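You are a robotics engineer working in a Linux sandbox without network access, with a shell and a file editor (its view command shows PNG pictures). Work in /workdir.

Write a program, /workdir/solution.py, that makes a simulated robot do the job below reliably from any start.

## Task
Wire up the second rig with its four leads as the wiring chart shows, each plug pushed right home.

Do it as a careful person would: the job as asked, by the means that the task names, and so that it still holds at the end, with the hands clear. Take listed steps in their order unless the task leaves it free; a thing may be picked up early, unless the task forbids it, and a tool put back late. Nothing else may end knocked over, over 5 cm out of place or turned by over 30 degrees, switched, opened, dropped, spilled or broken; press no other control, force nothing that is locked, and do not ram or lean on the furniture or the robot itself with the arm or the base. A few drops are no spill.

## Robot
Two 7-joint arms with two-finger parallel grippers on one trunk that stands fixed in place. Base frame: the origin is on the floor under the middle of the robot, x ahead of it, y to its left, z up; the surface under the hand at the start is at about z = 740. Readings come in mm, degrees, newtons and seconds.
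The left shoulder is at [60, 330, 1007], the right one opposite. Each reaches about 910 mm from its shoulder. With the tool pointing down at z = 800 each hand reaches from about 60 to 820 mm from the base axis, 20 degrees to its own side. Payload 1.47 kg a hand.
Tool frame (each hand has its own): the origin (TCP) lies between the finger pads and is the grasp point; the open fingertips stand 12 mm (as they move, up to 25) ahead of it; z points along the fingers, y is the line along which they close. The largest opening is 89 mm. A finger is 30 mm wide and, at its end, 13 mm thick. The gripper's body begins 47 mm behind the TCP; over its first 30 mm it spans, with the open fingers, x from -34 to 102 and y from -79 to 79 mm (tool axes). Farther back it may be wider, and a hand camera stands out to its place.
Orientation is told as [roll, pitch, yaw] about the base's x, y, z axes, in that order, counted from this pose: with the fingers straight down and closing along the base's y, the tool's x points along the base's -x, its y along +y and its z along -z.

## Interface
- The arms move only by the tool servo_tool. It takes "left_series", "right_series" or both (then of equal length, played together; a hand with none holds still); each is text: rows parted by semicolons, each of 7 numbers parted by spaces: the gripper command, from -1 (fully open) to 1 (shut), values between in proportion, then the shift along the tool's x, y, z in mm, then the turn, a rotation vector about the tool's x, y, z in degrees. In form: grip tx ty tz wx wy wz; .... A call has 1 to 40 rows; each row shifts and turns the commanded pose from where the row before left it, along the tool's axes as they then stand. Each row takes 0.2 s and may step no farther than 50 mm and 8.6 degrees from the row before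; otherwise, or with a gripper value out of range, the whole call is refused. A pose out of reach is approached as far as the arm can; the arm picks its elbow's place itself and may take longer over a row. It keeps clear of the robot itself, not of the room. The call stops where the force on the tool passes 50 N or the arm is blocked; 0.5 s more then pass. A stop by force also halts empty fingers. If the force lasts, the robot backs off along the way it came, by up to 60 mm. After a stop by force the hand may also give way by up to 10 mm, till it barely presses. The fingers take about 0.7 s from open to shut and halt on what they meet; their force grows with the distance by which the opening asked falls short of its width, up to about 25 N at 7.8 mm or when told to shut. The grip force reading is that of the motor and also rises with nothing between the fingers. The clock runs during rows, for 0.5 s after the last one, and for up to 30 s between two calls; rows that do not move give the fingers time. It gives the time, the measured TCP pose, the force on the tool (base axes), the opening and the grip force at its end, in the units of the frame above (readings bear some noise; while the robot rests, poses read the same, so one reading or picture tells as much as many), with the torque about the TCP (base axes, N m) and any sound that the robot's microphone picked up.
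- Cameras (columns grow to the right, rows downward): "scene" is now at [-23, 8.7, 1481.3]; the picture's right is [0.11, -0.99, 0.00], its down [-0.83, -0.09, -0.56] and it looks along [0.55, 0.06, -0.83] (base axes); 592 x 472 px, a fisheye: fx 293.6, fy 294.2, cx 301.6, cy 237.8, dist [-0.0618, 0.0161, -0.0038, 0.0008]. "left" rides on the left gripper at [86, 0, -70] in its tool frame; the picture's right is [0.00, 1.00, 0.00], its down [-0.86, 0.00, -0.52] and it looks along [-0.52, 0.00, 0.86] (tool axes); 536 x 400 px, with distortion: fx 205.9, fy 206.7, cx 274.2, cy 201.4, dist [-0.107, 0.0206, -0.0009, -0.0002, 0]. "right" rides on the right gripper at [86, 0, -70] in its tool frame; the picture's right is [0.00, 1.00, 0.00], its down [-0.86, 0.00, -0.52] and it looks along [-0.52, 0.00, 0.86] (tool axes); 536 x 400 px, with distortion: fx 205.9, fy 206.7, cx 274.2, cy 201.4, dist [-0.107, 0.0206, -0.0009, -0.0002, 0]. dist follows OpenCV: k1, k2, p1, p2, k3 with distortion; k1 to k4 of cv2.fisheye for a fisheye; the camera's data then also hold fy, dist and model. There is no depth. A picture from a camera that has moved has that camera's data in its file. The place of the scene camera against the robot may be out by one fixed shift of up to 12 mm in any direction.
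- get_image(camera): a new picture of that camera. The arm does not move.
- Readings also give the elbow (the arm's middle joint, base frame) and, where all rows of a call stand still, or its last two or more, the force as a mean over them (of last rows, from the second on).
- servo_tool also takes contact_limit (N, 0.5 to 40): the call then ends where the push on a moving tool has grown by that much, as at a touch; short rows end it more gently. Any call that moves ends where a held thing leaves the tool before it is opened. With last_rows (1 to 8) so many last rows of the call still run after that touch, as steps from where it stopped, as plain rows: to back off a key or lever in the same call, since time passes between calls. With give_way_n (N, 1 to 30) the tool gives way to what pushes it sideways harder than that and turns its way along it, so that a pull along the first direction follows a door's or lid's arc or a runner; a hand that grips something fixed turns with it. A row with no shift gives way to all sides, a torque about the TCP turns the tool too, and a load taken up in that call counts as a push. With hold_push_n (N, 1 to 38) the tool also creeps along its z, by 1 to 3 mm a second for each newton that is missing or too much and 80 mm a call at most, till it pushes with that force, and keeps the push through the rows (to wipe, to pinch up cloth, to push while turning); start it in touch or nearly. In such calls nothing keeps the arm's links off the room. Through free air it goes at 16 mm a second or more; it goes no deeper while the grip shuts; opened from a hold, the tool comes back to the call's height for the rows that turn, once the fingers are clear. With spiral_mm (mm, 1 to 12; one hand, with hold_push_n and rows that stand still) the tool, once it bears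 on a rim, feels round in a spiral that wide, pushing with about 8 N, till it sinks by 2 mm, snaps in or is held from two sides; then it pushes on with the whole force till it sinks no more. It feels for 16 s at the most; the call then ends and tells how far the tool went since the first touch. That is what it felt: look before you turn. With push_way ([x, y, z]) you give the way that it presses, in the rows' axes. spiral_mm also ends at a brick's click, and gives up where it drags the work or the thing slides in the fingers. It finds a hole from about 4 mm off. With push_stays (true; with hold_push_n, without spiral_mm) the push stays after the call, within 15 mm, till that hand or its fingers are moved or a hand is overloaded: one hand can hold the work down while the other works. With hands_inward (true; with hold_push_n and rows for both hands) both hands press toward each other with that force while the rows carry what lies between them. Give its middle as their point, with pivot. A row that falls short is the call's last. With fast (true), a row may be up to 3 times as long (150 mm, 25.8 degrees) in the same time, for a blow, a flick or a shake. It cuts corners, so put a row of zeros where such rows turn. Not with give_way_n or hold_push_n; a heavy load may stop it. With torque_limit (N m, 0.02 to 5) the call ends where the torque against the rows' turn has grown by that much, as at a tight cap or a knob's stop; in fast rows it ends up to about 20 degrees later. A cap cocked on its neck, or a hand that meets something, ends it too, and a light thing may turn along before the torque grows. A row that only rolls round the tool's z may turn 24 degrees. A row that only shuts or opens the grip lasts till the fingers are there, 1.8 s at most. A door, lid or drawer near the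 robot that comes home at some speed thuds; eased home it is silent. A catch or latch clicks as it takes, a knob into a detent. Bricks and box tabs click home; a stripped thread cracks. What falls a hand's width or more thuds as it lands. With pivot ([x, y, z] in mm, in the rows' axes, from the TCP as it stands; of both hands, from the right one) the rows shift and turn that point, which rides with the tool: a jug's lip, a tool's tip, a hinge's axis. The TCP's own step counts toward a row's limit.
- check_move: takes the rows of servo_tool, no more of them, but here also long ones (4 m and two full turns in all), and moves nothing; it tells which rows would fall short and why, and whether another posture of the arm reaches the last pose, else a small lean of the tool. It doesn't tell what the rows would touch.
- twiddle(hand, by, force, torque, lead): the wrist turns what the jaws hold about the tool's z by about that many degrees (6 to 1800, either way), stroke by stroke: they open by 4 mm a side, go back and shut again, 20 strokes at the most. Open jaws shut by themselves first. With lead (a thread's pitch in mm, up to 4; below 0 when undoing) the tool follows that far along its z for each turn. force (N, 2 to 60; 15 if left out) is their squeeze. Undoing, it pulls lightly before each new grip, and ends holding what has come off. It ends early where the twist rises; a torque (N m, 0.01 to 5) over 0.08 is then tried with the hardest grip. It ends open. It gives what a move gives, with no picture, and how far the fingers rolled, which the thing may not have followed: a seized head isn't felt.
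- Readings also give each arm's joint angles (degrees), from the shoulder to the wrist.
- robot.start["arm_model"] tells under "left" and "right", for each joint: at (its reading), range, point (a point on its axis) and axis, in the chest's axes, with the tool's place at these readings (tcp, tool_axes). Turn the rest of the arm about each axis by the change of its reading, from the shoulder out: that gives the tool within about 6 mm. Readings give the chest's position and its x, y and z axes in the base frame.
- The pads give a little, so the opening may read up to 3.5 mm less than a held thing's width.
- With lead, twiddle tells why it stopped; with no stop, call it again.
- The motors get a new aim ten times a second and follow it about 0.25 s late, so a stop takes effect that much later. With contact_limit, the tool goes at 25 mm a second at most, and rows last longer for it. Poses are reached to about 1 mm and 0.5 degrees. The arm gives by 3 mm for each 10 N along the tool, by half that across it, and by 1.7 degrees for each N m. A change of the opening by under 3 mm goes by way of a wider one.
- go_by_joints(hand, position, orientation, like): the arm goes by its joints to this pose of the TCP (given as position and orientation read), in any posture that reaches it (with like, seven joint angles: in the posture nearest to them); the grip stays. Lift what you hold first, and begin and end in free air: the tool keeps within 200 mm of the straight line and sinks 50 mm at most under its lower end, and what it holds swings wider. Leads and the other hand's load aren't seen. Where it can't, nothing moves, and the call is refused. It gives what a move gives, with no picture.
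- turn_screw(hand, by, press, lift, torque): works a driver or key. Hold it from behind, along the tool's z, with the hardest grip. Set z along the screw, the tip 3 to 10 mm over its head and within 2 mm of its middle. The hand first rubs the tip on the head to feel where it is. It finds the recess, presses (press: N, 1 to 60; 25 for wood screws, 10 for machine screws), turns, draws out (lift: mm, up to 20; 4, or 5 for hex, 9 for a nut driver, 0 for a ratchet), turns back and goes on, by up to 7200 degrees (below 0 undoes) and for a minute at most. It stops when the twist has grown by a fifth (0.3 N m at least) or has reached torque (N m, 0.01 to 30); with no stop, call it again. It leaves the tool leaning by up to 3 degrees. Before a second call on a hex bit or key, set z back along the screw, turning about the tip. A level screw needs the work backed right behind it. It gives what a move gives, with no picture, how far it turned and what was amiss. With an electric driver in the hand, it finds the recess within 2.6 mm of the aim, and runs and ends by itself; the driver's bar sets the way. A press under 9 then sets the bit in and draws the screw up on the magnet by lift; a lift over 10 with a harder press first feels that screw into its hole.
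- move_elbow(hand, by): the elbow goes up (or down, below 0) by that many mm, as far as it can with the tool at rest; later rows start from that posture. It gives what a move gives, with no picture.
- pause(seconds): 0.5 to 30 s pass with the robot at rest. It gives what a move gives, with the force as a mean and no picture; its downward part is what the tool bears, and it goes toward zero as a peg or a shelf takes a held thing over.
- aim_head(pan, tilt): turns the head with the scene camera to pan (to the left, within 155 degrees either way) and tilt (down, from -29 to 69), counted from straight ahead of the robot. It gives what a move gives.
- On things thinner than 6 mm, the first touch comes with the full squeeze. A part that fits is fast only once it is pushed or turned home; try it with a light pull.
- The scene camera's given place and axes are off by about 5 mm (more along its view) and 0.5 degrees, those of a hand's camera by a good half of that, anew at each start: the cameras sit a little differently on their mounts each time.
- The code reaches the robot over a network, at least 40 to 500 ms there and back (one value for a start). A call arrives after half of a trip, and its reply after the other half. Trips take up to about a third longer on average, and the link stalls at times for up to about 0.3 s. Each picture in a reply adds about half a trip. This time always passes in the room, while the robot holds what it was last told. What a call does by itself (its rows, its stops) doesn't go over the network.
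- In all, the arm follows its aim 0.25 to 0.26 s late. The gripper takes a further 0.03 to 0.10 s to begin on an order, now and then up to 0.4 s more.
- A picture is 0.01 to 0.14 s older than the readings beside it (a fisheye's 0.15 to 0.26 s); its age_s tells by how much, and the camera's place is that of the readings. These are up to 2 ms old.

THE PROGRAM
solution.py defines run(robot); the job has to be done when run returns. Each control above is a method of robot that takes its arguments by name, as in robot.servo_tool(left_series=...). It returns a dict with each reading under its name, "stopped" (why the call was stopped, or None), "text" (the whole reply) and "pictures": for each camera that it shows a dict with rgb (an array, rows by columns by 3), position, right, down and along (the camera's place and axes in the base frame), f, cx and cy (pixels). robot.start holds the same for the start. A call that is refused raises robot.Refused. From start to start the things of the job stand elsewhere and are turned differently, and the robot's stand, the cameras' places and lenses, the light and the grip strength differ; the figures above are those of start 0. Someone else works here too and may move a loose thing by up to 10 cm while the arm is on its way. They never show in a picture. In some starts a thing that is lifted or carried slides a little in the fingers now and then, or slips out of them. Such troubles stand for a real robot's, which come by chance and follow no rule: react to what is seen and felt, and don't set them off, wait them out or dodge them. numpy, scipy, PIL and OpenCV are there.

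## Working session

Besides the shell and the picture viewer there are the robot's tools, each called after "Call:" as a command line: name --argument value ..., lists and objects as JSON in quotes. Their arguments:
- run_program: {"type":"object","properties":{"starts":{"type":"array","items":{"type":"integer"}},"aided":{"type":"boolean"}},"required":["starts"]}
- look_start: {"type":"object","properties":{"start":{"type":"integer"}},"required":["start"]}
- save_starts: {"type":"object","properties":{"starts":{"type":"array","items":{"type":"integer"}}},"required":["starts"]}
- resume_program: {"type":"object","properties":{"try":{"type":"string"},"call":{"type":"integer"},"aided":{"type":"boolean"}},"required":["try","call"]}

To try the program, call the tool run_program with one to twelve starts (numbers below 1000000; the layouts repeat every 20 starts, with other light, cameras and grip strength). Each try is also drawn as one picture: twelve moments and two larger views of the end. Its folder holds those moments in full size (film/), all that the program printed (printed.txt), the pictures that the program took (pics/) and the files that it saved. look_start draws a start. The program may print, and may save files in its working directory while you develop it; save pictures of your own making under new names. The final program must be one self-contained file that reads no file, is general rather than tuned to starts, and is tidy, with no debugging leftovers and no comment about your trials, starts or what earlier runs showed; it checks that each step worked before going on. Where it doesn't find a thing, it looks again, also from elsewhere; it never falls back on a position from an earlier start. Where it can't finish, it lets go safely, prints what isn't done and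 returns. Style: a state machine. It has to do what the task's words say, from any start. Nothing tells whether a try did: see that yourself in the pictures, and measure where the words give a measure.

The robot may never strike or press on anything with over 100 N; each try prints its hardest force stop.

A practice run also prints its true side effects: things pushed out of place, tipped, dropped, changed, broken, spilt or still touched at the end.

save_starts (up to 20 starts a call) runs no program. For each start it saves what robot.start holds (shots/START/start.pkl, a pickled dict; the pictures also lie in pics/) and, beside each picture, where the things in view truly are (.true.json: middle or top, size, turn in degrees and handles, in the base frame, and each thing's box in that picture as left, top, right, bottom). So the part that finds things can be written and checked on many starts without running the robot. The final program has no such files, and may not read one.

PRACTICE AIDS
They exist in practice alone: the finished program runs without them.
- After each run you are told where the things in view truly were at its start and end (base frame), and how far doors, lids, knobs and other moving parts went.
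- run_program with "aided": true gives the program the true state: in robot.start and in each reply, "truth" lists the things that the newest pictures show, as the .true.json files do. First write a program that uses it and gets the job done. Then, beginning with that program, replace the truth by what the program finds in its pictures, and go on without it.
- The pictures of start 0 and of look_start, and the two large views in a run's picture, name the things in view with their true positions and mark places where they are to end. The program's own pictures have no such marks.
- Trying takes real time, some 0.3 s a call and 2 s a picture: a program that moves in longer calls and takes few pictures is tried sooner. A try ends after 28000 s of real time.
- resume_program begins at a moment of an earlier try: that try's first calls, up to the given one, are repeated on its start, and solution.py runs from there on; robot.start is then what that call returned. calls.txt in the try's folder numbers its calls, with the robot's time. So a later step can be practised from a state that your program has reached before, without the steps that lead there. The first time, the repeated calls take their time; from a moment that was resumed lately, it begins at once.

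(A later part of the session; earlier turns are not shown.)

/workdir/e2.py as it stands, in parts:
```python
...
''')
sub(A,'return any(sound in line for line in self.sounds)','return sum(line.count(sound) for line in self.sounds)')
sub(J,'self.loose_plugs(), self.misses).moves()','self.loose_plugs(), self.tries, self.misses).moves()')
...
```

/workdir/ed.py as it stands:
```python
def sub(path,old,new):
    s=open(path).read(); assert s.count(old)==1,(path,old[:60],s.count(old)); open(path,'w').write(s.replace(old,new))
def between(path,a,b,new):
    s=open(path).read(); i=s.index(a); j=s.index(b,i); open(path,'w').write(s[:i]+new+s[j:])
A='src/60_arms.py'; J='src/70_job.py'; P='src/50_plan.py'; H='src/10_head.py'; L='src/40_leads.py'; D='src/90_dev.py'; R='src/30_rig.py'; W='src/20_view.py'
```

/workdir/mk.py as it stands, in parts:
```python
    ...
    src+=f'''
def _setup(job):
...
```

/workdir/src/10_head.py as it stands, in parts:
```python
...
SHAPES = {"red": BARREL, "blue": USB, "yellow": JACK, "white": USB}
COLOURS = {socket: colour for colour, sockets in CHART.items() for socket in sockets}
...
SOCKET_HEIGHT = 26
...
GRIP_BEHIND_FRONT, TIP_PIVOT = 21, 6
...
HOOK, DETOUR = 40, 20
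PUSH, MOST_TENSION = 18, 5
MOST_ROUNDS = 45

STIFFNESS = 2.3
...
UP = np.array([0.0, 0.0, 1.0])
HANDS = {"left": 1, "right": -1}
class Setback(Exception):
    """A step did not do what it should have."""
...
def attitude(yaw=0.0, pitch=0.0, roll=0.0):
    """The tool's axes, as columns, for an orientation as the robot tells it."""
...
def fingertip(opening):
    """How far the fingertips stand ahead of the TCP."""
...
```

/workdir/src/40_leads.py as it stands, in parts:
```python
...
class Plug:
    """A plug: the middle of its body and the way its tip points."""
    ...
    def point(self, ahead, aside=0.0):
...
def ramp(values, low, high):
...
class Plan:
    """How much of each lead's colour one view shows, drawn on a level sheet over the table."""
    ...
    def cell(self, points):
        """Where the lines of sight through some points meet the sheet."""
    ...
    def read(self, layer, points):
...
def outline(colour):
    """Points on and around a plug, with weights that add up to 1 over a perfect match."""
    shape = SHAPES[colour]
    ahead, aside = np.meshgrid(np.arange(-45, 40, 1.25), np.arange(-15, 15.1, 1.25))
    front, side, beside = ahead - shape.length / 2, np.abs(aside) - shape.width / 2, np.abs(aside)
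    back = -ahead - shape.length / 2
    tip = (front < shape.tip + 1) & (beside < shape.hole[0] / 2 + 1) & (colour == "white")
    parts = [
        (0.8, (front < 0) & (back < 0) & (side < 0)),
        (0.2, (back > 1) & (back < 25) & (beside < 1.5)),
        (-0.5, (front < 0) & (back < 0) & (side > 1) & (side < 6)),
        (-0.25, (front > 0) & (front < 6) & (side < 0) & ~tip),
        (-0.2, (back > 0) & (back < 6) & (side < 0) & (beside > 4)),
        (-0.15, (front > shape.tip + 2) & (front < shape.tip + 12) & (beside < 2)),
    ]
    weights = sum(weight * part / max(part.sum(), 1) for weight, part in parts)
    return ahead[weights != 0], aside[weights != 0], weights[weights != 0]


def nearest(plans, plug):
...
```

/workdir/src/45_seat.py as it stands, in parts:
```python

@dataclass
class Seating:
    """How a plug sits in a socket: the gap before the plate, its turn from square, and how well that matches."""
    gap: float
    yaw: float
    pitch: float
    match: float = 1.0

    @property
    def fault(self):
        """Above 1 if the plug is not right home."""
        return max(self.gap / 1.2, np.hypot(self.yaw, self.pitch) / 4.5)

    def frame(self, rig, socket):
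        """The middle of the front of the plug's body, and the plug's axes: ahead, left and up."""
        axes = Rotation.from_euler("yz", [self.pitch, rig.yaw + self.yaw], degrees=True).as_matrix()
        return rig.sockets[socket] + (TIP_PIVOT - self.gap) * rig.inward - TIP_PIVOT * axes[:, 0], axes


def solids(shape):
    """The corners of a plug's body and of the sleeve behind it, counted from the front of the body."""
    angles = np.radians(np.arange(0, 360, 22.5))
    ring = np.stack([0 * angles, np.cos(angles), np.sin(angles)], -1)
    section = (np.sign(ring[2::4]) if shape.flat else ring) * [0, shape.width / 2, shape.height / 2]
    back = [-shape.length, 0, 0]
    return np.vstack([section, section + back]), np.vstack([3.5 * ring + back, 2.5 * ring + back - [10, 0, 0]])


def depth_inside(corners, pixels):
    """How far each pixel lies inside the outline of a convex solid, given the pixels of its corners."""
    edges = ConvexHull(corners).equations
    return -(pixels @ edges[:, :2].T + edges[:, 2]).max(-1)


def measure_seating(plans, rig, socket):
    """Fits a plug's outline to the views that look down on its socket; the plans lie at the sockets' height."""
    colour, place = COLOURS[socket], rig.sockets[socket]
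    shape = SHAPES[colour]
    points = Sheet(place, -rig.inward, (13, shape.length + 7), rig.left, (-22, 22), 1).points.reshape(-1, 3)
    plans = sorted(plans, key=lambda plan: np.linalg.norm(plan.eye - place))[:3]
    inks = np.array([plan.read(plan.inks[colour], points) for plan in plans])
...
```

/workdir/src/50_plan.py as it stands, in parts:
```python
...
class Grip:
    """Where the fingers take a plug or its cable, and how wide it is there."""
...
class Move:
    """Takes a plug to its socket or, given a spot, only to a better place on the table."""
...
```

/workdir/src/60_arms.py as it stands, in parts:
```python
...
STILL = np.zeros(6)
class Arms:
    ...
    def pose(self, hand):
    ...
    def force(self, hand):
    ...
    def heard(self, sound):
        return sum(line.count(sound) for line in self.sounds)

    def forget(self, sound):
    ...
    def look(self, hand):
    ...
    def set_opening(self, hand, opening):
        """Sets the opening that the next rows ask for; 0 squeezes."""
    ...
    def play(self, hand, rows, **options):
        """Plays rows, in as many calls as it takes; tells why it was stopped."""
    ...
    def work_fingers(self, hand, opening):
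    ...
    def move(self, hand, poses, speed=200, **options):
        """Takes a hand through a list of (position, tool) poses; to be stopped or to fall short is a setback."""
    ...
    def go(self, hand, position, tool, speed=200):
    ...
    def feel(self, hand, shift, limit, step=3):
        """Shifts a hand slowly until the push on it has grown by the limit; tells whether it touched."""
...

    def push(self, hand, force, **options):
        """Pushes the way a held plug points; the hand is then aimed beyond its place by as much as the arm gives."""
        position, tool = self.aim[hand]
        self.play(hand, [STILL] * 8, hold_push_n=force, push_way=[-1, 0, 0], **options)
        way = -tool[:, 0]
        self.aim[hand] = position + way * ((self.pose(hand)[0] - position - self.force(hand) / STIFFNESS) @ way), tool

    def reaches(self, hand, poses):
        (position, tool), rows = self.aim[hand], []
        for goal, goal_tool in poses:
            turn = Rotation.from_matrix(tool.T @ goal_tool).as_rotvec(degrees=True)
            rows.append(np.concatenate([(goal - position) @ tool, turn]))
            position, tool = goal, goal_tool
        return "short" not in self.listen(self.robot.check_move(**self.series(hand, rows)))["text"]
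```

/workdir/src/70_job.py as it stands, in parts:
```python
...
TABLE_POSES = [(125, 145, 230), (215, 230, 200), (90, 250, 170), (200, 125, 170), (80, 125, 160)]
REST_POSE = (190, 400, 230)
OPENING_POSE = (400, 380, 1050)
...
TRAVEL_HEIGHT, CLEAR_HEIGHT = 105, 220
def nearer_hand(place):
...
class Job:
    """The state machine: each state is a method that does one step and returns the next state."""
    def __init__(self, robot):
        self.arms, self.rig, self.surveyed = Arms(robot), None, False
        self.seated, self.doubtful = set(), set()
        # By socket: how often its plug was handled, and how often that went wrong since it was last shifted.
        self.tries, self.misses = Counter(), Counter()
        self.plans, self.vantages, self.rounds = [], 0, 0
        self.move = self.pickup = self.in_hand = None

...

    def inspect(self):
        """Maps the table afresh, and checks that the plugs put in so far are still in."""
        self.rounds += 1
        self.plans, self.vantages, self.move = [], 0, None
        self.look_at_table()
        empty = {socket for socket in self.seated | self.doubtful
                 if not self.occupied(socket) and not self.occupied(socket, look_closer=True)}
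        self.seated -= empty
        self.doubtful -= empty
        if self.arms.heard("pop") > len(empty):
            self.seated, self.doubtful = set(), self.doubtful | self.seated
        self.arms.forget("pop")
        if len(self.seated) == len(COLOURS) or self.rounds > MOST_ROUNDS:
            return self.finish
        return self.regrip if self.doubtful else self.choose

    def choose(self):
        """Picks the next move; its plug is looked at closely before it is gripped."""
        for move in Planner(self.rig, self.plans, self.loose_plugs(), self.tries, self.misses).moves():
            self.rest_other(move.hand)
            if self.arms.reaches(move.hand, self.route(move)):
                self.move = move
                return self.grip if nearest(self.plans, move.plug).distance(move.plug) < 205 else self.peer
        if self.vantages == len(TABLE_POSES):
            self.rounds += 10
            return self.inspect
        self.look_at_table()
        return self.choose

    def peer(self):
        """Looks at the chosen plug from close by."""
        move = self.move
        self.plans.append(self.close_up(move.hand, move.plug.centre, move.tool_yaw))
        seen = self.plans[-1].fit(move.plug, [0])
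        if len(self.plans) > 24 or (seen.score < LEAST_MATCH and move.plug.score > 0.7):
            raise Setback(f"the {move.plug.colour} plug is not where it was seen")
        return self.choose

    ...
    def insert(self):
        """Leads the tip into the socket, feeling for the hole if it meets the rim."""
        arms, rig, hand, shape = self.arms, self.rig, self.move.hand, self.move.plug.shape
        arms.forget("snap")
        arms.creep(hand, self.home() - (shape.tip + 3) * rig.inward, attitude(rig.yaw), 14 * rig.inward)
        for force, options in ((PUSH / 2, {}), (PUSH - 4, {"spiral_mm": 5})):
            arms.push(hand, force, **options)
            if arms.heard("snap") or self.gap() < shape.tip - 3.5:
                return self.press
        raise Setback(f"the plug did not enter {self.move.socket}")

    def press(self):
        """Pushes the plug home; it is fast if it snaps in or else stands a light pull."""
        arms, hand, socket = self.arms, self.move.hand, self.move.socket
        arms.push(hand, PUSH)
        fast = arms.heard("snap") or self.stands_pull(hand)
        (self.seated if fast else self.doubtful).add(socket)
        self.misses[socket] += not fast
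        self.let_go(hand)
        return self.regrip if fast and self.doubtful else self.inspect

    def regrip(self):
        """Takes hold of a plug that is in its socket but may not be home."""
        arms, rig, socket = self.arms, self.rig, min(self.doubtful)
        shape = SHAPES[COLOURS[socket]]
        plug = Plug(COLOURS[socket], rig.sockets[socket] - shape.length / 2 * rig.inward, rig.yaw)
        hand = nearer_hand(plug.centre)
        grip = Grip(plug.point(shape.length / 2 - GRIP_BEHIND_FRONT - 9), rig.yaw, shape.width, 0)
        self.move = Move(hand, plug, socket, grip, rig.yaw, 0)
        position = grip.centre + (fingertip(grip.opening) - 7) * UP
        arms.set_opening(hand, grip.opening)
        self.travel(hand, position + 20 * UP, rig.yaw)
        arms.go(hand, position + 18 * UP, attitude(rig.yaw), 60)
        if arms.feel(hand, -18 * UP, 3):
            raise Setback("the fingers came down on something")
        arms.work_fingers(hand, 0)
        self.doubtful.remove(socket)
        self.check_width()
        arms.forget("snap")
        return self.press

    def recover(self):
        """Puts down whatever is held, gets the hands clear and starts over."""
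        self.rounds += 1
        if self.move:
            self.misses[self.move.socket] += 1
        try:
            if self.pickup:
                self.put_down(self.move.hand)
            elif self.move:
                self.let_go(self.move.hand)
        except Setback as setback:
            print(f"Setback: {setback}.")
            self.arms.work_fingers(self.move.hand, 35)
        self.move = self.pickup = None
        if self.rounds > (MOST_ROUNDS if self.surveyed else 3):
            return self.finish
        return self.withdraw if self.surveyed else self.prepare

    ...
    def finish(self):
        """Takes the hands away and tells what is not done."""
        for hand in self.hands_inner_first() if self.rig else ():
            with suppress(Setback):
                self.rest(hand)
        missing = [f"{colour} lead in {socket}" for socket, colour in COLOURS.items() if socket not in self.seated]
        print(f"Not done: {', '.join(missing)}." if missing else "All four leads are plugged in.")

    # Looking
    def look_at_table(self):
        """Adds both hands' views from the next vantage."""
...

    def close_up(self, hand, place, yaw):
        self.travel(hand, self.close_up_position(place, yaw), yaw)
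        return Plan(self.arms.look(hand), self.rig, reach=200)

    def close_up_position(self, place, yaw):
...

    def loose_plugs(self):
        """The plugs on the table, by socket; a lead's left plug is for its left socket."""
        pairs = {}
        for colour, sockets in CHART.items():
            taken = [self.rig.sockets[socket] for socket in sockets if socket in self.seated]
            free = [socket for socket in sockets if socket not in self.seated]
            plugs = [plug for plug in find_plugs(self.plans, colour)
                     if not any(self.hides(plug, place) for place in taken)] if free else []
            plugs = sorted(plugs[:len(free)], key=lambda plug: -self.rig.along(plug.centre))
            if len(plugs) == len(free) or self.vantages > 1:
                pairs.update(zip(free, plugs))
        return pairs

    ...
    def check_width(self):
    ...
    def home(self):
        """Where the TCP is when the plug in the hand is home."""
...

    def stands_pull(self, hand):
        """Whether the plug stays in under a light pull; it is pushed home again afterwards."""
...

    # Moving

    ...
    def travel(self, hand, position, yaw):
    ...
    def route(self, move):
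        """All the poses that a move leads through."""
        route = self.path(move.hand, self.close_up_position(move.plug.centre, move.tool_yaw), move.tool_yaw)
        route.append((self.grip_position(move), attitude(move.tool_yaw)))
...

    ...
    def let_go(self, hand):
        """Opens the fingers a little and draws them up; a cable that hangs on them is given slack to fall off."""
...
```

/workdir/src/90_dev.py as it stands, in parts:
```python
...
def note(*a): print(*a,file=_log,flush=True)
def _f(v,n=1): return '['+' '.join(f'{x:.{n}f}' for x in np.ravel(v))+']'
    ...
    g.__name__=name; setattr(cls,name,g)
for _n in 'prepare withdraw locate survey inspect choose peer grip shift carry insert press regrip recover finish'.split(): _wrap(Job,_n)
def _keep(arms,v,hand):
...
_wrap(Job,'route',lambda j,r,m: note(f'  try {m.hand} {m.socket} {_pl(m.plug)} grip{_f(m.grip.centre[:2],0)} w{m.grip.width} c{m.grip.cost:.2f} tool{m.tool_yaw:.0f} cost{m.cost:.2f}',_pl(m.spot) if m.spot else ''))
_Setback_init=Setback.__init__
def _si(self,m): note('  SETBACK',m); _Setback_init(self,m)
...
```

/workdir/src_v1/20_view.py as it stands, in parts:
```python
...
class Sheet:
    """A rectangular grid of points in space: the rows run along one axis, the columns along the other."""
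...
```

```bash
cd /workdir && python3 - <<'EOF'
from ed import *
S='src/45_seat.py'
open(S,'w').write('''
@dataclass
class Seating:
    """How a plug sits in a socket: its gap to the plate and its turn from square."""
    gap: float
    yaw: float
    pitch: float

    @property
    def fault(self):
        """Above 1 if the plug is not right home."""
        return max(self.gap / MOST_GAP, np.hypot(self.yaw, self.pitch) / MOST_SKEW)

    def place(self, rig, socket, points):
        """Where points on the plug are, given as ahead, left and up from the front of its body."""
        turn = Rotation.from_euler("yz", [self.pitch, rig.yaw + self.yaw], degrees=True)
        pivot = rig.sockets[socket] + (TIP_PIVOT - self.gap) * rig.inward
        return pivot + turn.apply(np.subtract(points, [TIP_PIVOT, 0, 0]))


def solids(shape):
    """The corners of a plug's body and of the sleeve behind it."""
    angles = np.radians(np.arange(0, 360, 22.5))
    ring = np.stack([0 * angles, np.cos(angles), np.sin(angles)], -1)
    section = (np.sign(ring[2::4]) if shape.flat else ring) * [0, shape.width / 2, shape.height / 2]
    back = [-shape.length, 0, 0]
    return np.vstack([section, section + back]), np.vstack([3.5 * ring + back, 2.5 * ring + back - [10, 0, 0]])


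def depth_inside(corners, cells):
    """How far each cell lies inside the outline of a convex solid, given the cells of its corners."""
    edges = ConvexHull(corners).equations
    return -(cells @ edges[:, :2].T + edges[:, 2]).max(-1)


def measure_seating(plans, rig, socket):
    """Fits a plug's outline to the three nearest views of a socket; None if no plug is in it."""
    colour, shape = COLOURS[socket], SHAPES[COLOURS[socket]]
    points = Sheet(rig.sockets[socket], -rig.inward, (15, 37), rig.left, (-24, 24), 1).points.reshape(-1, 3)
    plans = sorted(plans, key=lambda plan: np.linalg.norm(plan.eye - rig.sockets[socket]))[:3]
    inks = np.array([plan.read(plan.inks[colour], points) for plan in plans])

    def outlines(x):
        """The outline in each view for a seating, swollen by the last figure."""
        corners = [Seating(*x[:3]).place(rig, socket, solid) for solid in solids(shape)]
        inside = [[depth_inside(plan.cell(solid), plan.cell(points)) for solid in corners] for plan in plans]
        return ramp(np.max(inside, axis=1) + np.tanh(x[3]), -1, 1)

    def misfit(x):
        return float(np.sum((outlines(x) - inks) ** 2))

    start = min(([gap, yaw, 0, 0] for gap in (0, 6) for yaw in range(-21, 22, 7)), key=misfit)
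    simplex = start + np.vstack([np.zeros(4), np.diag([1.5, 3, 3, 0.5])])
    x = minimize(misfit, start, method="Nelder-Mead", options={"initial_simplex": simplex, "xatol": 0.05}).x
    seating, drawn = Seating(*x[:3]), outlines(x)
    plausible = -3 < seating.gap < shape.tip + 1 and abs(seating.yaw) < 35 and abs(seating.pitch) < 22
    return seating if plausible and np.sum(drawn * inks) > 0.55 * np.sum(drawn ** 2) else None

''')
sub(H,"PUSH, MOST_TENSION = 18, 5\n","PUSH, MOST_TENSION = 18, 5\nMOST_GAP, MOST_SKEW = 0.9, 4\n")
sub(L,'''    front, side, beside = ahead - shape.length / 2, np.abs(aside) - shape.width / 2, np.abs(aside)
    back = -ahead - shape.length / 2
''','''    # Seen aslant, a round body looks a little longer than it is.
    half = shape.length / 2 + (0 if shape.flat else 1)
    front, back, side, beside = ahead - half, -ahead - half, np.abs(aside) - shape.width / 2, np.abs(aside)
''')
between(A,'    def push(','    def reaches(','''    def push(self, hand, way, force, **options):
        """Pushes along a direction; the hand is then aimed beyond its place by as much as the arm gives."""
        position, tool = self.aim[hand]
        self.play(hand, [STILL] * 8, hold_push_n=force, push_way=(way @ tool).tolist(), **options)
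        self.aim[hand] = position + way * ((self.pose(hand)[0] - position - self.force(hand) / STIFFNESS) @ way), tool

''')
sub(A,'''        return sum(line.count(sound) for line in self.sounds)''','''        return any(sound in line for line in self.sounds)''')
sub(J,'''        self.seated, self.doubtful = set(), set()
''','''        self.seated, self.askew, self.doubt = set(), {}, False
''')
sub(J,'''        # By socket: how often its plug was handled, and how often that went wrong since it was last shifted.
        self.tries, self.misses = Counter(), Counter()
''','''        # By socket: how often its plug was picked up, was lost since it was last shifted, and was pressed again.
        self.tries, self.misses, self.presses = Counter(), Counter(), Counter()
''')
between(J,'    def inspect(','    def choose(','''    def inspect(self):
        """Maps the table afresh; the sockets are examined when all are filled or a plug may have come loose."""
        self.rounds += 1
        self.plans, self.vantages, self.move = [], 0, None
        if self.rounds > MOST_ROUNDS:
            return self.finish
        if self.doubt or self.arms.heard("pop") or len(self.seated) == len(COLOURS):
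            return self.examine
        self.look_at_table()
        return self.choose if all(map(self.occupied, self.seated)) else self.examine

    def examine(self):
        """Looks down on every socket from close by, to tell which hold a plug and whether that is right home."""
        plans = []
        for hand, side in HANDS.items():
            self.arms.set_opening(hand, 89)
            for along in SOCKET_VANTAGES:
                self.travel(hand, self.rig.place(-25, side * along, TRAVEL_HEIGHT), self.rig.yaw)
                plans.append(Plan(self.arms.look(hand), self.rig, SOCKET_HEIGHT, reach=200))
        self.arms.forget("pop")
        seatings = {socket: measure_seating(plans, self.rig, socket) for socket in COLOURS}
        self.seated, self.doubt = {socket for socket in COLOURS if seatings[socket]}, False
        # A plug that has been pressed again needs a plainer fault to be pressed once more.
        self.askew = {socket: seatings[socket] for socket in sorted(self.seated)
                      if seatings[socket].fault > min(1 + self.presses[socket] / 2, 2)}
        if self.askew:
            return self.regrip
        if len(self.seated) == len(COLOURS):
            return self.finish
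        self.plans, self.vantages = [], 0
        self.look_at_table()
        return self.choose

''')
sub(J,'''            self.rounds += 10
            return self.inspect''','''            self.rounds, self.doubt = self.rounds + 10, True
            return self.inspect''')
sub(J,"arms.push(hand, force, **options)","arms.push(hand, rig.inward, force, **options)")
between(J,'    def press(','    def recover(','''    def press(self):
        """Pushes the plug home, where it should snap in."""
        arms, hand, socket = self.arms, self.move.hand, self.move.socket
        arms.push(hand, self.rig.inward, PUSH + 2 * min(self.presses[socket], 3))
        self.seated.add(socket)
        self.askew.pop(socket, None)
        self.doubt |= not arms.heard("snap")
        self.let_go(hand)
        return self.regrip if self.askew else self.inspect

    def regrip(self):
        """Takes hold of a plug that is in its socket but not right home, and sets it square."""
        arms, rig = self.arms, self.rig
        socket, seating = min(self.askew.items(), key=lambda item: self.presses[item[0]])
        self.presses[socket] += 1
        self.doubt = True
        shape, hand = SHAPES[COLOURS[socket]], nearer_hand(rig.sockets[socket])
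        # The hand never leans toward the boxes, neither as it grips nor when the plug is level.
        lean, level = attitude(rig.yaw, min(seating.pitch, 0)), attitude(rig.yaw, -max(seating.pitch, 0))
        hold = [-GRIP_BEHIND_FRONT - 1, 0, fingertip(shape.width) - 6]
        over, lined_up, square = (replace(seating, **change).place(rig, socket, hold)
                                  for change in ({}, {"yaw": 0}, {"yaw": 0, "pitch": 0}))
        grip = Grip(over, rig.yaw, shape.width + abs(seating.yaw) / 2, 0)
        self.move = Move(hand, Plug(COLOURS[socket], over, rig.yaw), socket, grip, rig.yaw, 0)
        arms.set_opening(hand, grip.opening)
        self.travel(hand, over + 45 * UP - 10 * rig.inward, rig.yaw)
        for height in (26, 20):
            arms.go(hand, over + height * UP - 2 * rig.inward, lean, 60)
        if arms.feel(hand, -20 * UP, 3):
            raise Setback("the fingers came down on something")
        arms.go(hand, lined_up, lean, 20)
        arms.work_fingers(hand, 0)
        self.check_width()
        arms.go(hand, square, level, 20)
        return self.press

''')
sub(J,'''        self.move = self.pickup = None
        if self.rounds >''','''        self.move = self.pickup = None
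        if self.rounds >''')
sub(J,'''        missing = [f"{colour} lead in {socket}" for socket, colour in COLOURS.items() if socket not in self.seated]
''','''        missing = [f"{colour} lead in {socket}" for socket, colour in COLOURS.items()
                   if socket not in self.seated or socket in self.askew]
''')
between(J,'    def close_up(','    def loose_plugs(','''    def close_up_position(self, move):
        return move.plug.point(25) * [1, 1, 0] + (self.rig.table + TRAVEL_HEIGHT) * UP

    def occupied(self, socket):
        """Whether a plug of the right colour seems to stand straight out of a socket."""
        plug = Plug(COLOURS[socket], self.rig.sockets[socket] - 25 * self.rig.inward, self.rig.yaw)
        plan = nearest(self.plans, plug)
        return plan.read(plan.inks[plug.colour], plug.point(np.arange(-12, 5))).mean() > 0.5

''')
sub(J,'''        self.plans.append(self.close_up(move.hand, move.plug.centre, move.tool_yaw))
''','''        self.travel(move.hand, self.close_up_position(move), move.tool_yaw)
        self.plans.append(Plan(self.arms.look(move.hand), self.rig, reach=200))
''')
sub(J,"self.close_up_position(move.plug.centre, move.tool_yaw), move.tool_yaw)","self.close_up_position(move), move.tool_yaw)")
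between(J,'    def stands_pull(','    # Moving','')
sub(J,"REST_POSE = (190","# For the plugs in their sockets: along the front.\nSOCKET_VANTAGES = [315, 225, 135, 45]\nREST_POSE = (190")
sub(D,"press regrip recover","press examine regrip recover")
sub(D,"_Setback_init=","""_ms=measure_seating
def measure_seating(plans,rig,socket):
    m=_ms(plans,rig,socket); tr=''
    for T in _views[-1][5] or []:
        if 'plug' in T['name'] and T['centre'][2]>756 and np.linalg.norm(np.array(T['centre'])-rig.sockets[socket])<28: tr=f"{_f(T['centre'],0)} yaw{T['yaw']+90:.0f} pitch{90-T['tilt']}"
    note('  seat',socket,m and f'gap{m.gap:.1f} yaw{m.yaw:.1f} pitch{m.pitch:.1f} fault{m.fault:.1f}',tr); return m
_Setback_init=""")
EOF
cat > stubs/ex.py <<'EOF'
def _prep(job):
    _setup(job); job.seated=set(COLOURS)
    return job.inspect
Job.prepare=_prep
EOF
python3 mk.py 017_start43 stubs/ex.py
```

```text
(no output)
```

Call:
resume_program --try "017_start43" --call 388 --aided true

```text
start 43: the program ran to its end; ended at 1156 s after 143 calls; force stops 0; side effects: none; picture: runs/019_start43/film.png
truly, at the start (base frame, mm): red lead middle [397.0, 66.0, 743.0]; red plug middle [502.0, 103.0, 746.0], turned -86.0 degrees; red plug middle [507.0, 44.0, 746.0], turned -86.0 degrees; blue lead middle [369.0, 200.0, 742.0]; blue plug middle [475.0, 235.0, 745.0], turned -88.0 degrees; blue plug middle [478.0, 175.0, 745.0], turned -88.0 degrees; yellow lead middle [407.0, -221.0, 743.0]; yellow plug middle [501.0, -158.0, 746.0], turned -71.0 degrees; yellow plug middle [521.0, -214.0, 746.0], turned -71.0 degrees; white lead middle [371.0, -128.0, 742.0]; white plug middle [446.0, -45.0, 745.0], turned -58.0 degrees; white plug middle [478.0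, -96.0, 745.0], turned -58.0 degrees; wiring chart middle [748.0, 106.0, 864.0], turned -90.0 degrees; camera carton middle [445.0, 430.0, 748.0], turned -90.0 degrees; servo carton middle [365.0, 430.0, 750.0], turned -93.0 degrees; bearing carton middle [525.0, 430.0, 748.0], turned -86.0 degrees
truly, at the end (base frame, mm): red lead middle [452.0, 202.0, 752.0]; red plug middle [559.0, 240.0, 766.0], turned -90.0 degrees; red plug middle [559.0, 161.0, 766.0], turned -90.0 degrees; blue lead middle [474.0, 111.0, 757.0]; blue plug middle [558.0, 105.0, 766.0], turned -91.0 degrees; blue plug middle [558.0, 31.0, 766.0], turned -90.0 degrees; yellow lead middle [455.0, -130.0, 752.0]; yellow plug middle [561.0, -65.0, 766.0], turned -90.0 degrees; yellow plug middle [561.0, -197.0, 766.0], turned -90.0 degrees; white lead middle [459.0, -201.0, 753.0]; white plug middle [558.0, -113.0, 766.0], turned -90.0 degrees; white plug middle [558.0, -288.0, 766.0], turned -90.0 degrees; servo carton middle [365.0, 430.0, 750.0], turned -93.0 degrees; camera carton middle [445.0, 430.0, 748.0], turned -90.0 degrees; thick disc middle [402.0, -532.0, 746.0], turned -30.0 degrees; bearing carton middle [525.0, 430.0, 748.0], turned -86.0 degrees
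truly, parts that move: brown mailer right lid wing turns from 90 (shut) to 0 (open) degrees: 0 at the start, 0 to 0 on the way, 0 at the end
All four leads are plugged in.
```

```bash
cd /workdir && python3 lv.py 019 s; python3 lv.py 019 g 'seat|^[A-Z]' | tr '\n' ';' | fold -w 4000; echo; python3 lv.py 019 17 36 | grep -v 'seat\|pic'
```

```text
== runs/019_start43
17 REGRIP
46 REGRIP
83 shift left driver POWER red[509 45]-43°s0.90 grip[477 77] w3.5 c0.60 tool-45 cost22.05 red[479 93]-65°s1.00
143 END rounds 5 clock 1156.0 calls 143 seated 8
== runs/019_start43;INSPECT;EXAMINE;seat supply OUT gap0.3 yaw-0.0 pitch0.8 fault0.3 [559 240 766] yaw0 pitch0;seat driver POWER None;seat driver DATA gap0.6 yaw-0.1 pitch1.8 fault0.7 [558 105 766] yaw0 pitch0;seat computer ARM gap2.2 yaw-14.1 pitch0.4 fault3.5 [556 35 766] yaw-14 pitch-1;seat computer KEYS gap0.2 yaw0.5 pitch0.5 fault0.3 [561 -65 766] yaw0 pitch0;seat keypad OUT gap0.5 yaw0.1 pitch1.4 fault0.5 [561 -197 766] yaw0 pitch0;seat computer CAM gap0.9 yaw1.0 pitch2.7 fault1.0 [558 -113 766] yaw0 pitch1;seat camera OUT gap0.2 yaw-0.6 pitch2.0 fault0.5 [558 -288 766] yaw0 pitch0;REGRIP;PRESS;INSPECT;EXAMINE;seat supply OUT gap0.3 yaw0.0 pitch1.0 fault0.3 [559 240 766] yaw0 pitch0;seat driver POWER None;seat driver DATA gap0.5 yaw0.1 pitch1.1 fault0.5 [558 105 766] yaw0 pitch0;seat computer ARM gap-0.4 yaw0.3 pitch0.6 fault0.2 [559 31 766] yaw0 pitch-1;seat computer KEYS gap0.3 yaw0.4 pitch1.2 fault0.4 [561 -65 766] yaw0 pitch0;seat keypad OUT gap0.4 yaw-0.3 pitch1.6 fault0.5 [561 -197 766] yaw0 pitch0;seat computer CAM gap1.1 yaw0.9 pitch3.2 fault1.2 [558 -113 766] yaw0 pitch1;seat camera OUT gap0.2 yaw-0.5 pitch1.7 fault0.4 [558 -288 766] yaw0 pitch0;REGRIP;PRESS;INSPECT;EXAMINE;seat supply OUT gap0.3 yaw-0.1 pitch0.8 fault0.4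 [559 240 766] yaw0 pitch0;seat driver POWER None;seat driver DATA gap0.5 yaw0.0 pitch1.3 fault0.6 [558 105 766] yaw0 pitch0;seat computer ARM gap-0.4 yaw0.4 pitch0.6 fault0.2 [559 31 766] yaw0 pitch-1;seat computer KEYS gap0.1 yaw0.4 pitch0.9 fault0.2 [561 -65 766] yaw0 pitch0;seat keypad OUT gap0.5 yaw0.1 pitch1.2 fault0.5 [561 -197 766] yaw0 pitch0;seat computer CAM gap1.0 yaw0.4 pitch0.2 fault1.1 [558 -113 766] yaw0 pitch-1;seat camera OUT gap0.2 yaw-0.3 pitch1.7 fault0.4 [558 -288 766] yaw0 pitch0;CHOOSE;PEER;CHOOSE;GRIP;SHIFT;INSPECT;CHOOSE;PEER;CHOOSE;GRIP;CARRY;INSERT;PRESS;INSPECT;EXAMINE;seat supply OUT gap0.3 yaw0.0 pitch0.7 fault0.3 [559 240 766] yaw0 pitch0;seat driver POWER gap0.3 yaw0.1 pitch1.3 fault0.3 [559 161 766] yaw0 pitch0;seat driver DATA gap0.4 yaw-0.6 pitch0.4 fault0.4 [558 105 766] yaw-1 pitch0;seat computer ARM gap-0.3 yaw0.3 pitch1.0 fault0.3 [558 31 766] yaw0 pitch0;seat computer KEYS gap0.1 yaw0.3 pitch0.9 fault0.2 [561 -65 766] yaw0 pitch0;seat keypad OUT gap0.5 yaw-0.0 pitch1.3 fault0.5 [561 -197 766] yaw0 pitch0;seat computer CAM gap1.1 yaw0.3 pitch0.4 fault1.2 [558 -113 766] yaw0 pitch-1;seat camera OUT gap0.3 yaw-0.6 pitch2.2 fault0.6 [558 -288 766] yaw0 pitch0;FINISH;END rounds 5 clock 1156.0 calls 143 seated 8;
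== runs/019_start43
REGRIP
#18 t889 r [383.6 -423.2 970.8] [-0.1 0.1 0.2] F[0.3 0.7 -0.1] w88.3 q[-108 75 123 136 -55 100 -145]
#19 t893 l [539.3 37.7 831.4] [0.2 0.0 0.3] F[0.2 0.1 -0.1] w35.6 q[-26 86 97 99 -85 97 -106]
#20 t895 l [546.3 38.0 811.5] [0.2 0.0 0.3] F[0.4 0.0 -0.7] w35.6 q[-26 88 96 98 -88 96 -107]
#21 t896 l [546.4 38.8 805.3] [0.2 0.0 0.3] F[0.1 0.2 -1.0] w35.6 q[-26 88 95 98 -88 95 -107]
#22 t899 l [546.6 38.3 785.0] [-0.2 -0.1 0.3] F[-0.3 0.5 -0.2] w35.6 q[-26 91 94 99 -90 94 -107] {'contact_limit': 3}
#23 t900 l [548.0 31.0 785.4] [-0.2 -0.1 -0.1] F[0.0 0.5 0.1] w35.6 q[-25 90 94 98 -90 94 -108]
#24 t902 l [547.5 31.1 785.2] [-0.2 0.0 -0.1] F[-1.3 1.5 -0.8] w17.1 q[-25 90 94 98 -90 94 -108]
#25 t903 l [547.5 31.1 785.2] [-0.2 0.0 -0.1] F[-1.7 1.0 1.0] w17.1 q[-25 90 94 98 -90 94 -108]
PRESS
#26 t906 l [550.5 30.7 785.6] [0.3 0.7 -0.2] F[-20.8 7.3 4.6] w16.6 q[-24 90 94 96 -89 94 -108] {'hold_push_n': 20, 'push_way': [-0.9999898607139508, 0.002365134651099895
#27 t908 l [550.5 30.8 785.7] [0.2 0.7 -0.2] F[0.6 -0.1 -0.8] w34.8 q[-24 90 94 96 -89 94 -108]
#28 t910 l [542.1 31.6 815.4] [-0.3 -0.3 0.2] F[0.4 0.2 -0.5] w34.8 q[-26 87 96 98 -86 95 -107]
#29 t916 l [541.3 30.8 960.5] [-0.3 -0.3 0.2] F[-0.1 0.3 0.4] w34.8 q[-21 76 107 88 -76 106 -109] {'contact_limit': 2.5}
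INSPECT
EXAMINE
#30 t920 l [594.4 292.9 846.1] [0.1 -0.1 0.2] F[0.0 0.3 0.8] w88.9 q[-57 90 102 105 -87 102 -132]
#32 t923 l [596.5 202.0 844.9] [0.1 -0.1 0.2] F[-0.3 -0.3 0.2] w88.9 q[-45 89 101 101 -87 101 -124]
#34 t925 l [595.7 113.2 845.8] [0.1 -0.1 0.2] F[-0.8 0.0 -0.7] w88.9 q[-32 87 100 94 -86 99 -118]
#36 t928 l [596.4 21.8 845.9] [-0.2 0.0 0.2] F[0.3 -0.4 0.2] w88.9 q[-17 86 99 82 -87 99 -114]
```

```bash
cd /workdir && python3 - <<'EOF'
from ed import *
S='src/45_seat.py'
sub(S,'''        corners = [Seating(*x[:3]).place(rig, socket, solid) for solid in solids(shape)]
''','''        # The shaded underside hardly shows, so the outline lies a little high.
        corners = [Seating(*x[:3]).place(rig, socket, solid) + 0.6 * UP for solid in solids(shape)]
''')
sub(A,"push_way=(way @ tool).tolist()","push_way=np.round(way @ tool, 3).tolist()")
EOF
cat > stubs/spoil.py <<'EOF'
def _prep(job):
    _setup(job); job.seated=set(COLOURS); rig=job.rig; arms=job.arms
    for s,(g,y,p) in {'supply OUT':(4,0,10),'driver DATA':(5,0,-9),'computer KEYS':(7,6,-5),'keypad OUT':(4,-12,0),'computer CAM':(6,0,12),'camera OUT':(6,14,-8)}.items():
        job.askew={s:Seating(0,0,0)}; job.regrip(); h=job.move.hand
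        hold=[-GRIP_BEHIND_FRONT-1,0,fingertip(SHAPES[COLOURS[s]].width)-6]
        try:
            arms.go(h,Seating(g,0,0).place(rig,s,hold),attitude(rig.yaw),10)
            arms.go(h,Seating(g-1.5,y,p).place(rig,s,hold),attitude(rig.yaw+y,p),10)
        except Setback: pass
        arms.work_fingers(h,35); p0,t0=arms.pose(h); arms.aim[h]=p0,t0
        arms.go(h,p0-6*rig.inward+40*UP,t0,50); arms.go(h,p0-6*rig.inward+80*UP,attitude(rig.yaw),50)
    job.presses.clear(); job.askew={}
    return job.inspect
Job.prepare=_prep
Job.choose=lambda job: job.finish
EOF
python3 mk.py 017_start43 stubs/spoil.py
```

```text
(no output)
```

Call:
resume_program --try "017_start43" --call 388 --aided true

```text
start 43: the program ran to its end; ended at 1318 s after 214 calls; force stops 0; side effects: none; picture: runs/020_start43/film.png
truly, at the start (base frame, mm): red lead middle [397.0, 66.0, 743.0]; red plug middle [502.0, 103.0, 746.0], turned -86.0 degrees; red plug middle [507.0, 44.0, 746.0], turned -86.0 degrees; blue lead middle [369.0, 200.0, 742.0]; blue plug middle [475.0, 235.0, 745.0], turned -88.0 degrees; blue plug middle [478.0, 175.0, 745.0], turned -88.0 degrees; yellow lead middle [407.0, -221.0, 743.0]; yellow plug middle [501.0, -158.0, 746.0], turned -71.0 degrees; yellow plug middle [521.0, -214.0, 746.0], turned -71.0 degrees; white lead middle [371.0, -128.0, 742.0]; white plug middle [446.0, -45.0, 745.0], turned -58.0 degrees; white plug middle [478.0, -96.0, 745.0], turned -58.0 degrees; wiring chart middle [748.0, 106.0, 864.0], turned -90.0 degrees; camera carton middle [445.0, 430.0, 748.0], turned -90.0 degrees; servo carton middle [365.0, 430.0, 750.0], turned -93.0 degrees; bearing carton middle [525.0, 430.0, 748.0], turned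 -86.0 degrees
truly, at the end (base frame, mm): red lead middle [441.0, 173.0, 747.0]; red plug middle [559.0, 240.0, 766.0], turned -90.0 degrees; red plug middle [508.0, 46.0, 746.0], turned -134.0 degrees; blue lead middle [460.0, 91.0, 758.0]; blue plug middle [559.0, 105.0, 766.0], turned -90.0 degrees; blue plug middle [559.0, 31.0, 766.0], turned -90.0 degrees; yellow lead middle [455.0, -132.0, 752.0]; yellow plug middle [561.0, -65.0, 766.0], turned -90.0 degrees; yellow plug middle [561.0, -197.0, 766.0], turned -90.0 degrees; white lead middle [459.0, -201.0, 754.0]; white plug middle [559.0, -113.0, 766.0], turned -90.0 degrees; white plug middle [558.0, -288.0, 767.0], turned -90.0 degrees; servo carton middle [365.0, 430.0, 750.0], turned -93.0 degrees; camera carton middle [445.0, 430.0, 748.0], turned -90.0 degrees; thick disc middle [402.0, -532.0, 746.0], turned -30.0 degrees; thick disc middle [492.0, -532.0, 746.0], turned -70.0 degrees
truly, parts that move: brown mailer right inner wall turns from 90 (shut) to 0 (open) degrees: -0 at the start, -0 to -0 on the way, -0 at the end; brown mailer right lid wing turns from 90 (shut) to 0 (open) degrees: 0 at the start, 0 to 0 on the way, 0 at the end
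Not done: red lead in driver POWER.
```

```bash
cd /workdir && python3 lv.py 020 s; python3 lv.py 020 g 'seat|^EXAM|snap' 130
```

```text
== runs/020_start43
0 REGRIP
12 REGRIP
24 REGRIP
37 REGRIP
49 REGRIP
61 REGRIP
71 #71 t988 r [542.6 -295.8 781.3] [0.0 -7.5 14.2] F[0.6 0.2 0.8] w35.0 q[-70 60 78 126 -76 58 -143]  heard: pop
91 REGRIP
102 REGRIP
114 REGRIP
126 REGRIP
137 REGRIP
149 REGRIP
179 REGRIP
214 END rounds 3 clock 1318.1 calls 214 seated 7
== runs/020_start43
EXAMINE
seat supply OUT gap0.8 yaw-0.1 pitch3.4 fault0.9 [558 240 767] yaw0 pitch3
seat driver POWER None
seat driver DATA gap1.9 yaw-1.2 pitch-5.8 fault2.1 [557 105 764] yaw-1 pitch-6
seat computer ARM gap2.4 yaw-14.0 pitch-1.0 fault3.5 [556 35 766] yaw-14 pitch-1
seat computer KEYS gap4.3 yaw1.0 pitch-0.7 fault4.8 [556 -65 766] yaw1 pitch-1
seat keypad OUT gap1.7 yaw-1.7 pitch-0.1 fault1.9 [559 -197 766] yaw-1 pitch0
seat computer CAM gap4.2 yaw1.4 pitch4.4 fault4.7 [555 -113 767] yaw1 pitch3
seat camera OUT gap8.4 yaw-5.8 pitch-17.7 fault9.3 [552 -286 760] yaw-4 pitch-15
#99 t1046 r [550.0 -287.7 785.6] [-0.4 0.7 0.3] F[-21.2 -4.4 8.6] w17.2 q[-61 59 76 117 -66 66 -133] {'hold_push_n': 20, 'push_way
EXAMINE
seat supply OUT gap1.0 yaw-0.3 pitch3.6 fault1.1 [558 240 767] yaw0 pitch3
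seat driver POWER None
seat driver DATA gap0.5 yaw-0.0 pitch0.0 fault0.6 [559 105 766] yaw0 pitch0
seat computer ARM gap-0.2 yaw0.3 pitch0.3 fault0.1 [559 31 766] yaw0 pitch0
seat computer KEYS gap0.1 yaw-0.4 pitch0.3 fault0.1 [561 -65 766] yaw0 pitch0
seat keypad OUT gap0.5 yaw-1.0 pitch0.2 fault0.6 [561 -197 766] yaw0 pitch0
seat computer CAM gap1.2 yaw-0.3 pitch0.3 fault1.3 [559 -113 766] yaw0 pitch0
seat camera OUT gap0.7 yaw-0.5 pitch3.5 fault0.9 [558 -288 767] yaw0 pitch3
EXAMINE
seat supply OUT gap0.2 yaw0.1 pitch-0.3 fault0.2 [559 240 766] yaw0 pitch0
seat driver POWER None
seat driver DATA gap0.5 yaw0.1 pitch0.4 fault0.6 [559 105 766] yaw0 pitch0
seat computer ARM gap-0.6 yaw0.5 pitch0.7 fault0.2 [559 31 766] yaw0 pitch0
seat computer KEYS gap0.3 yaw0.2 pitch-0.5 fault0.3 [561 -65 766] yaw0 pitch0
seat keypad OUT gap0.5 yaw-0.7 pitch0.2 fault0.5 [561 -197 766] yaw0 pitch0
seat computer CAM gap0.9 yaw-0.2 pitch-0.1 fault1.0 [559 -113 766] yaw0 pitch0
seat camera OUT gap0.6 yaw-0.3 pitch3.3 fault0.8 [558 -288 767] yaw0 pitch3
END rounds 3 clock 1318.1 calls 214 seated 7
```

```bash
cd /workdir && python3 mk.py
```

```text
(no output)
```

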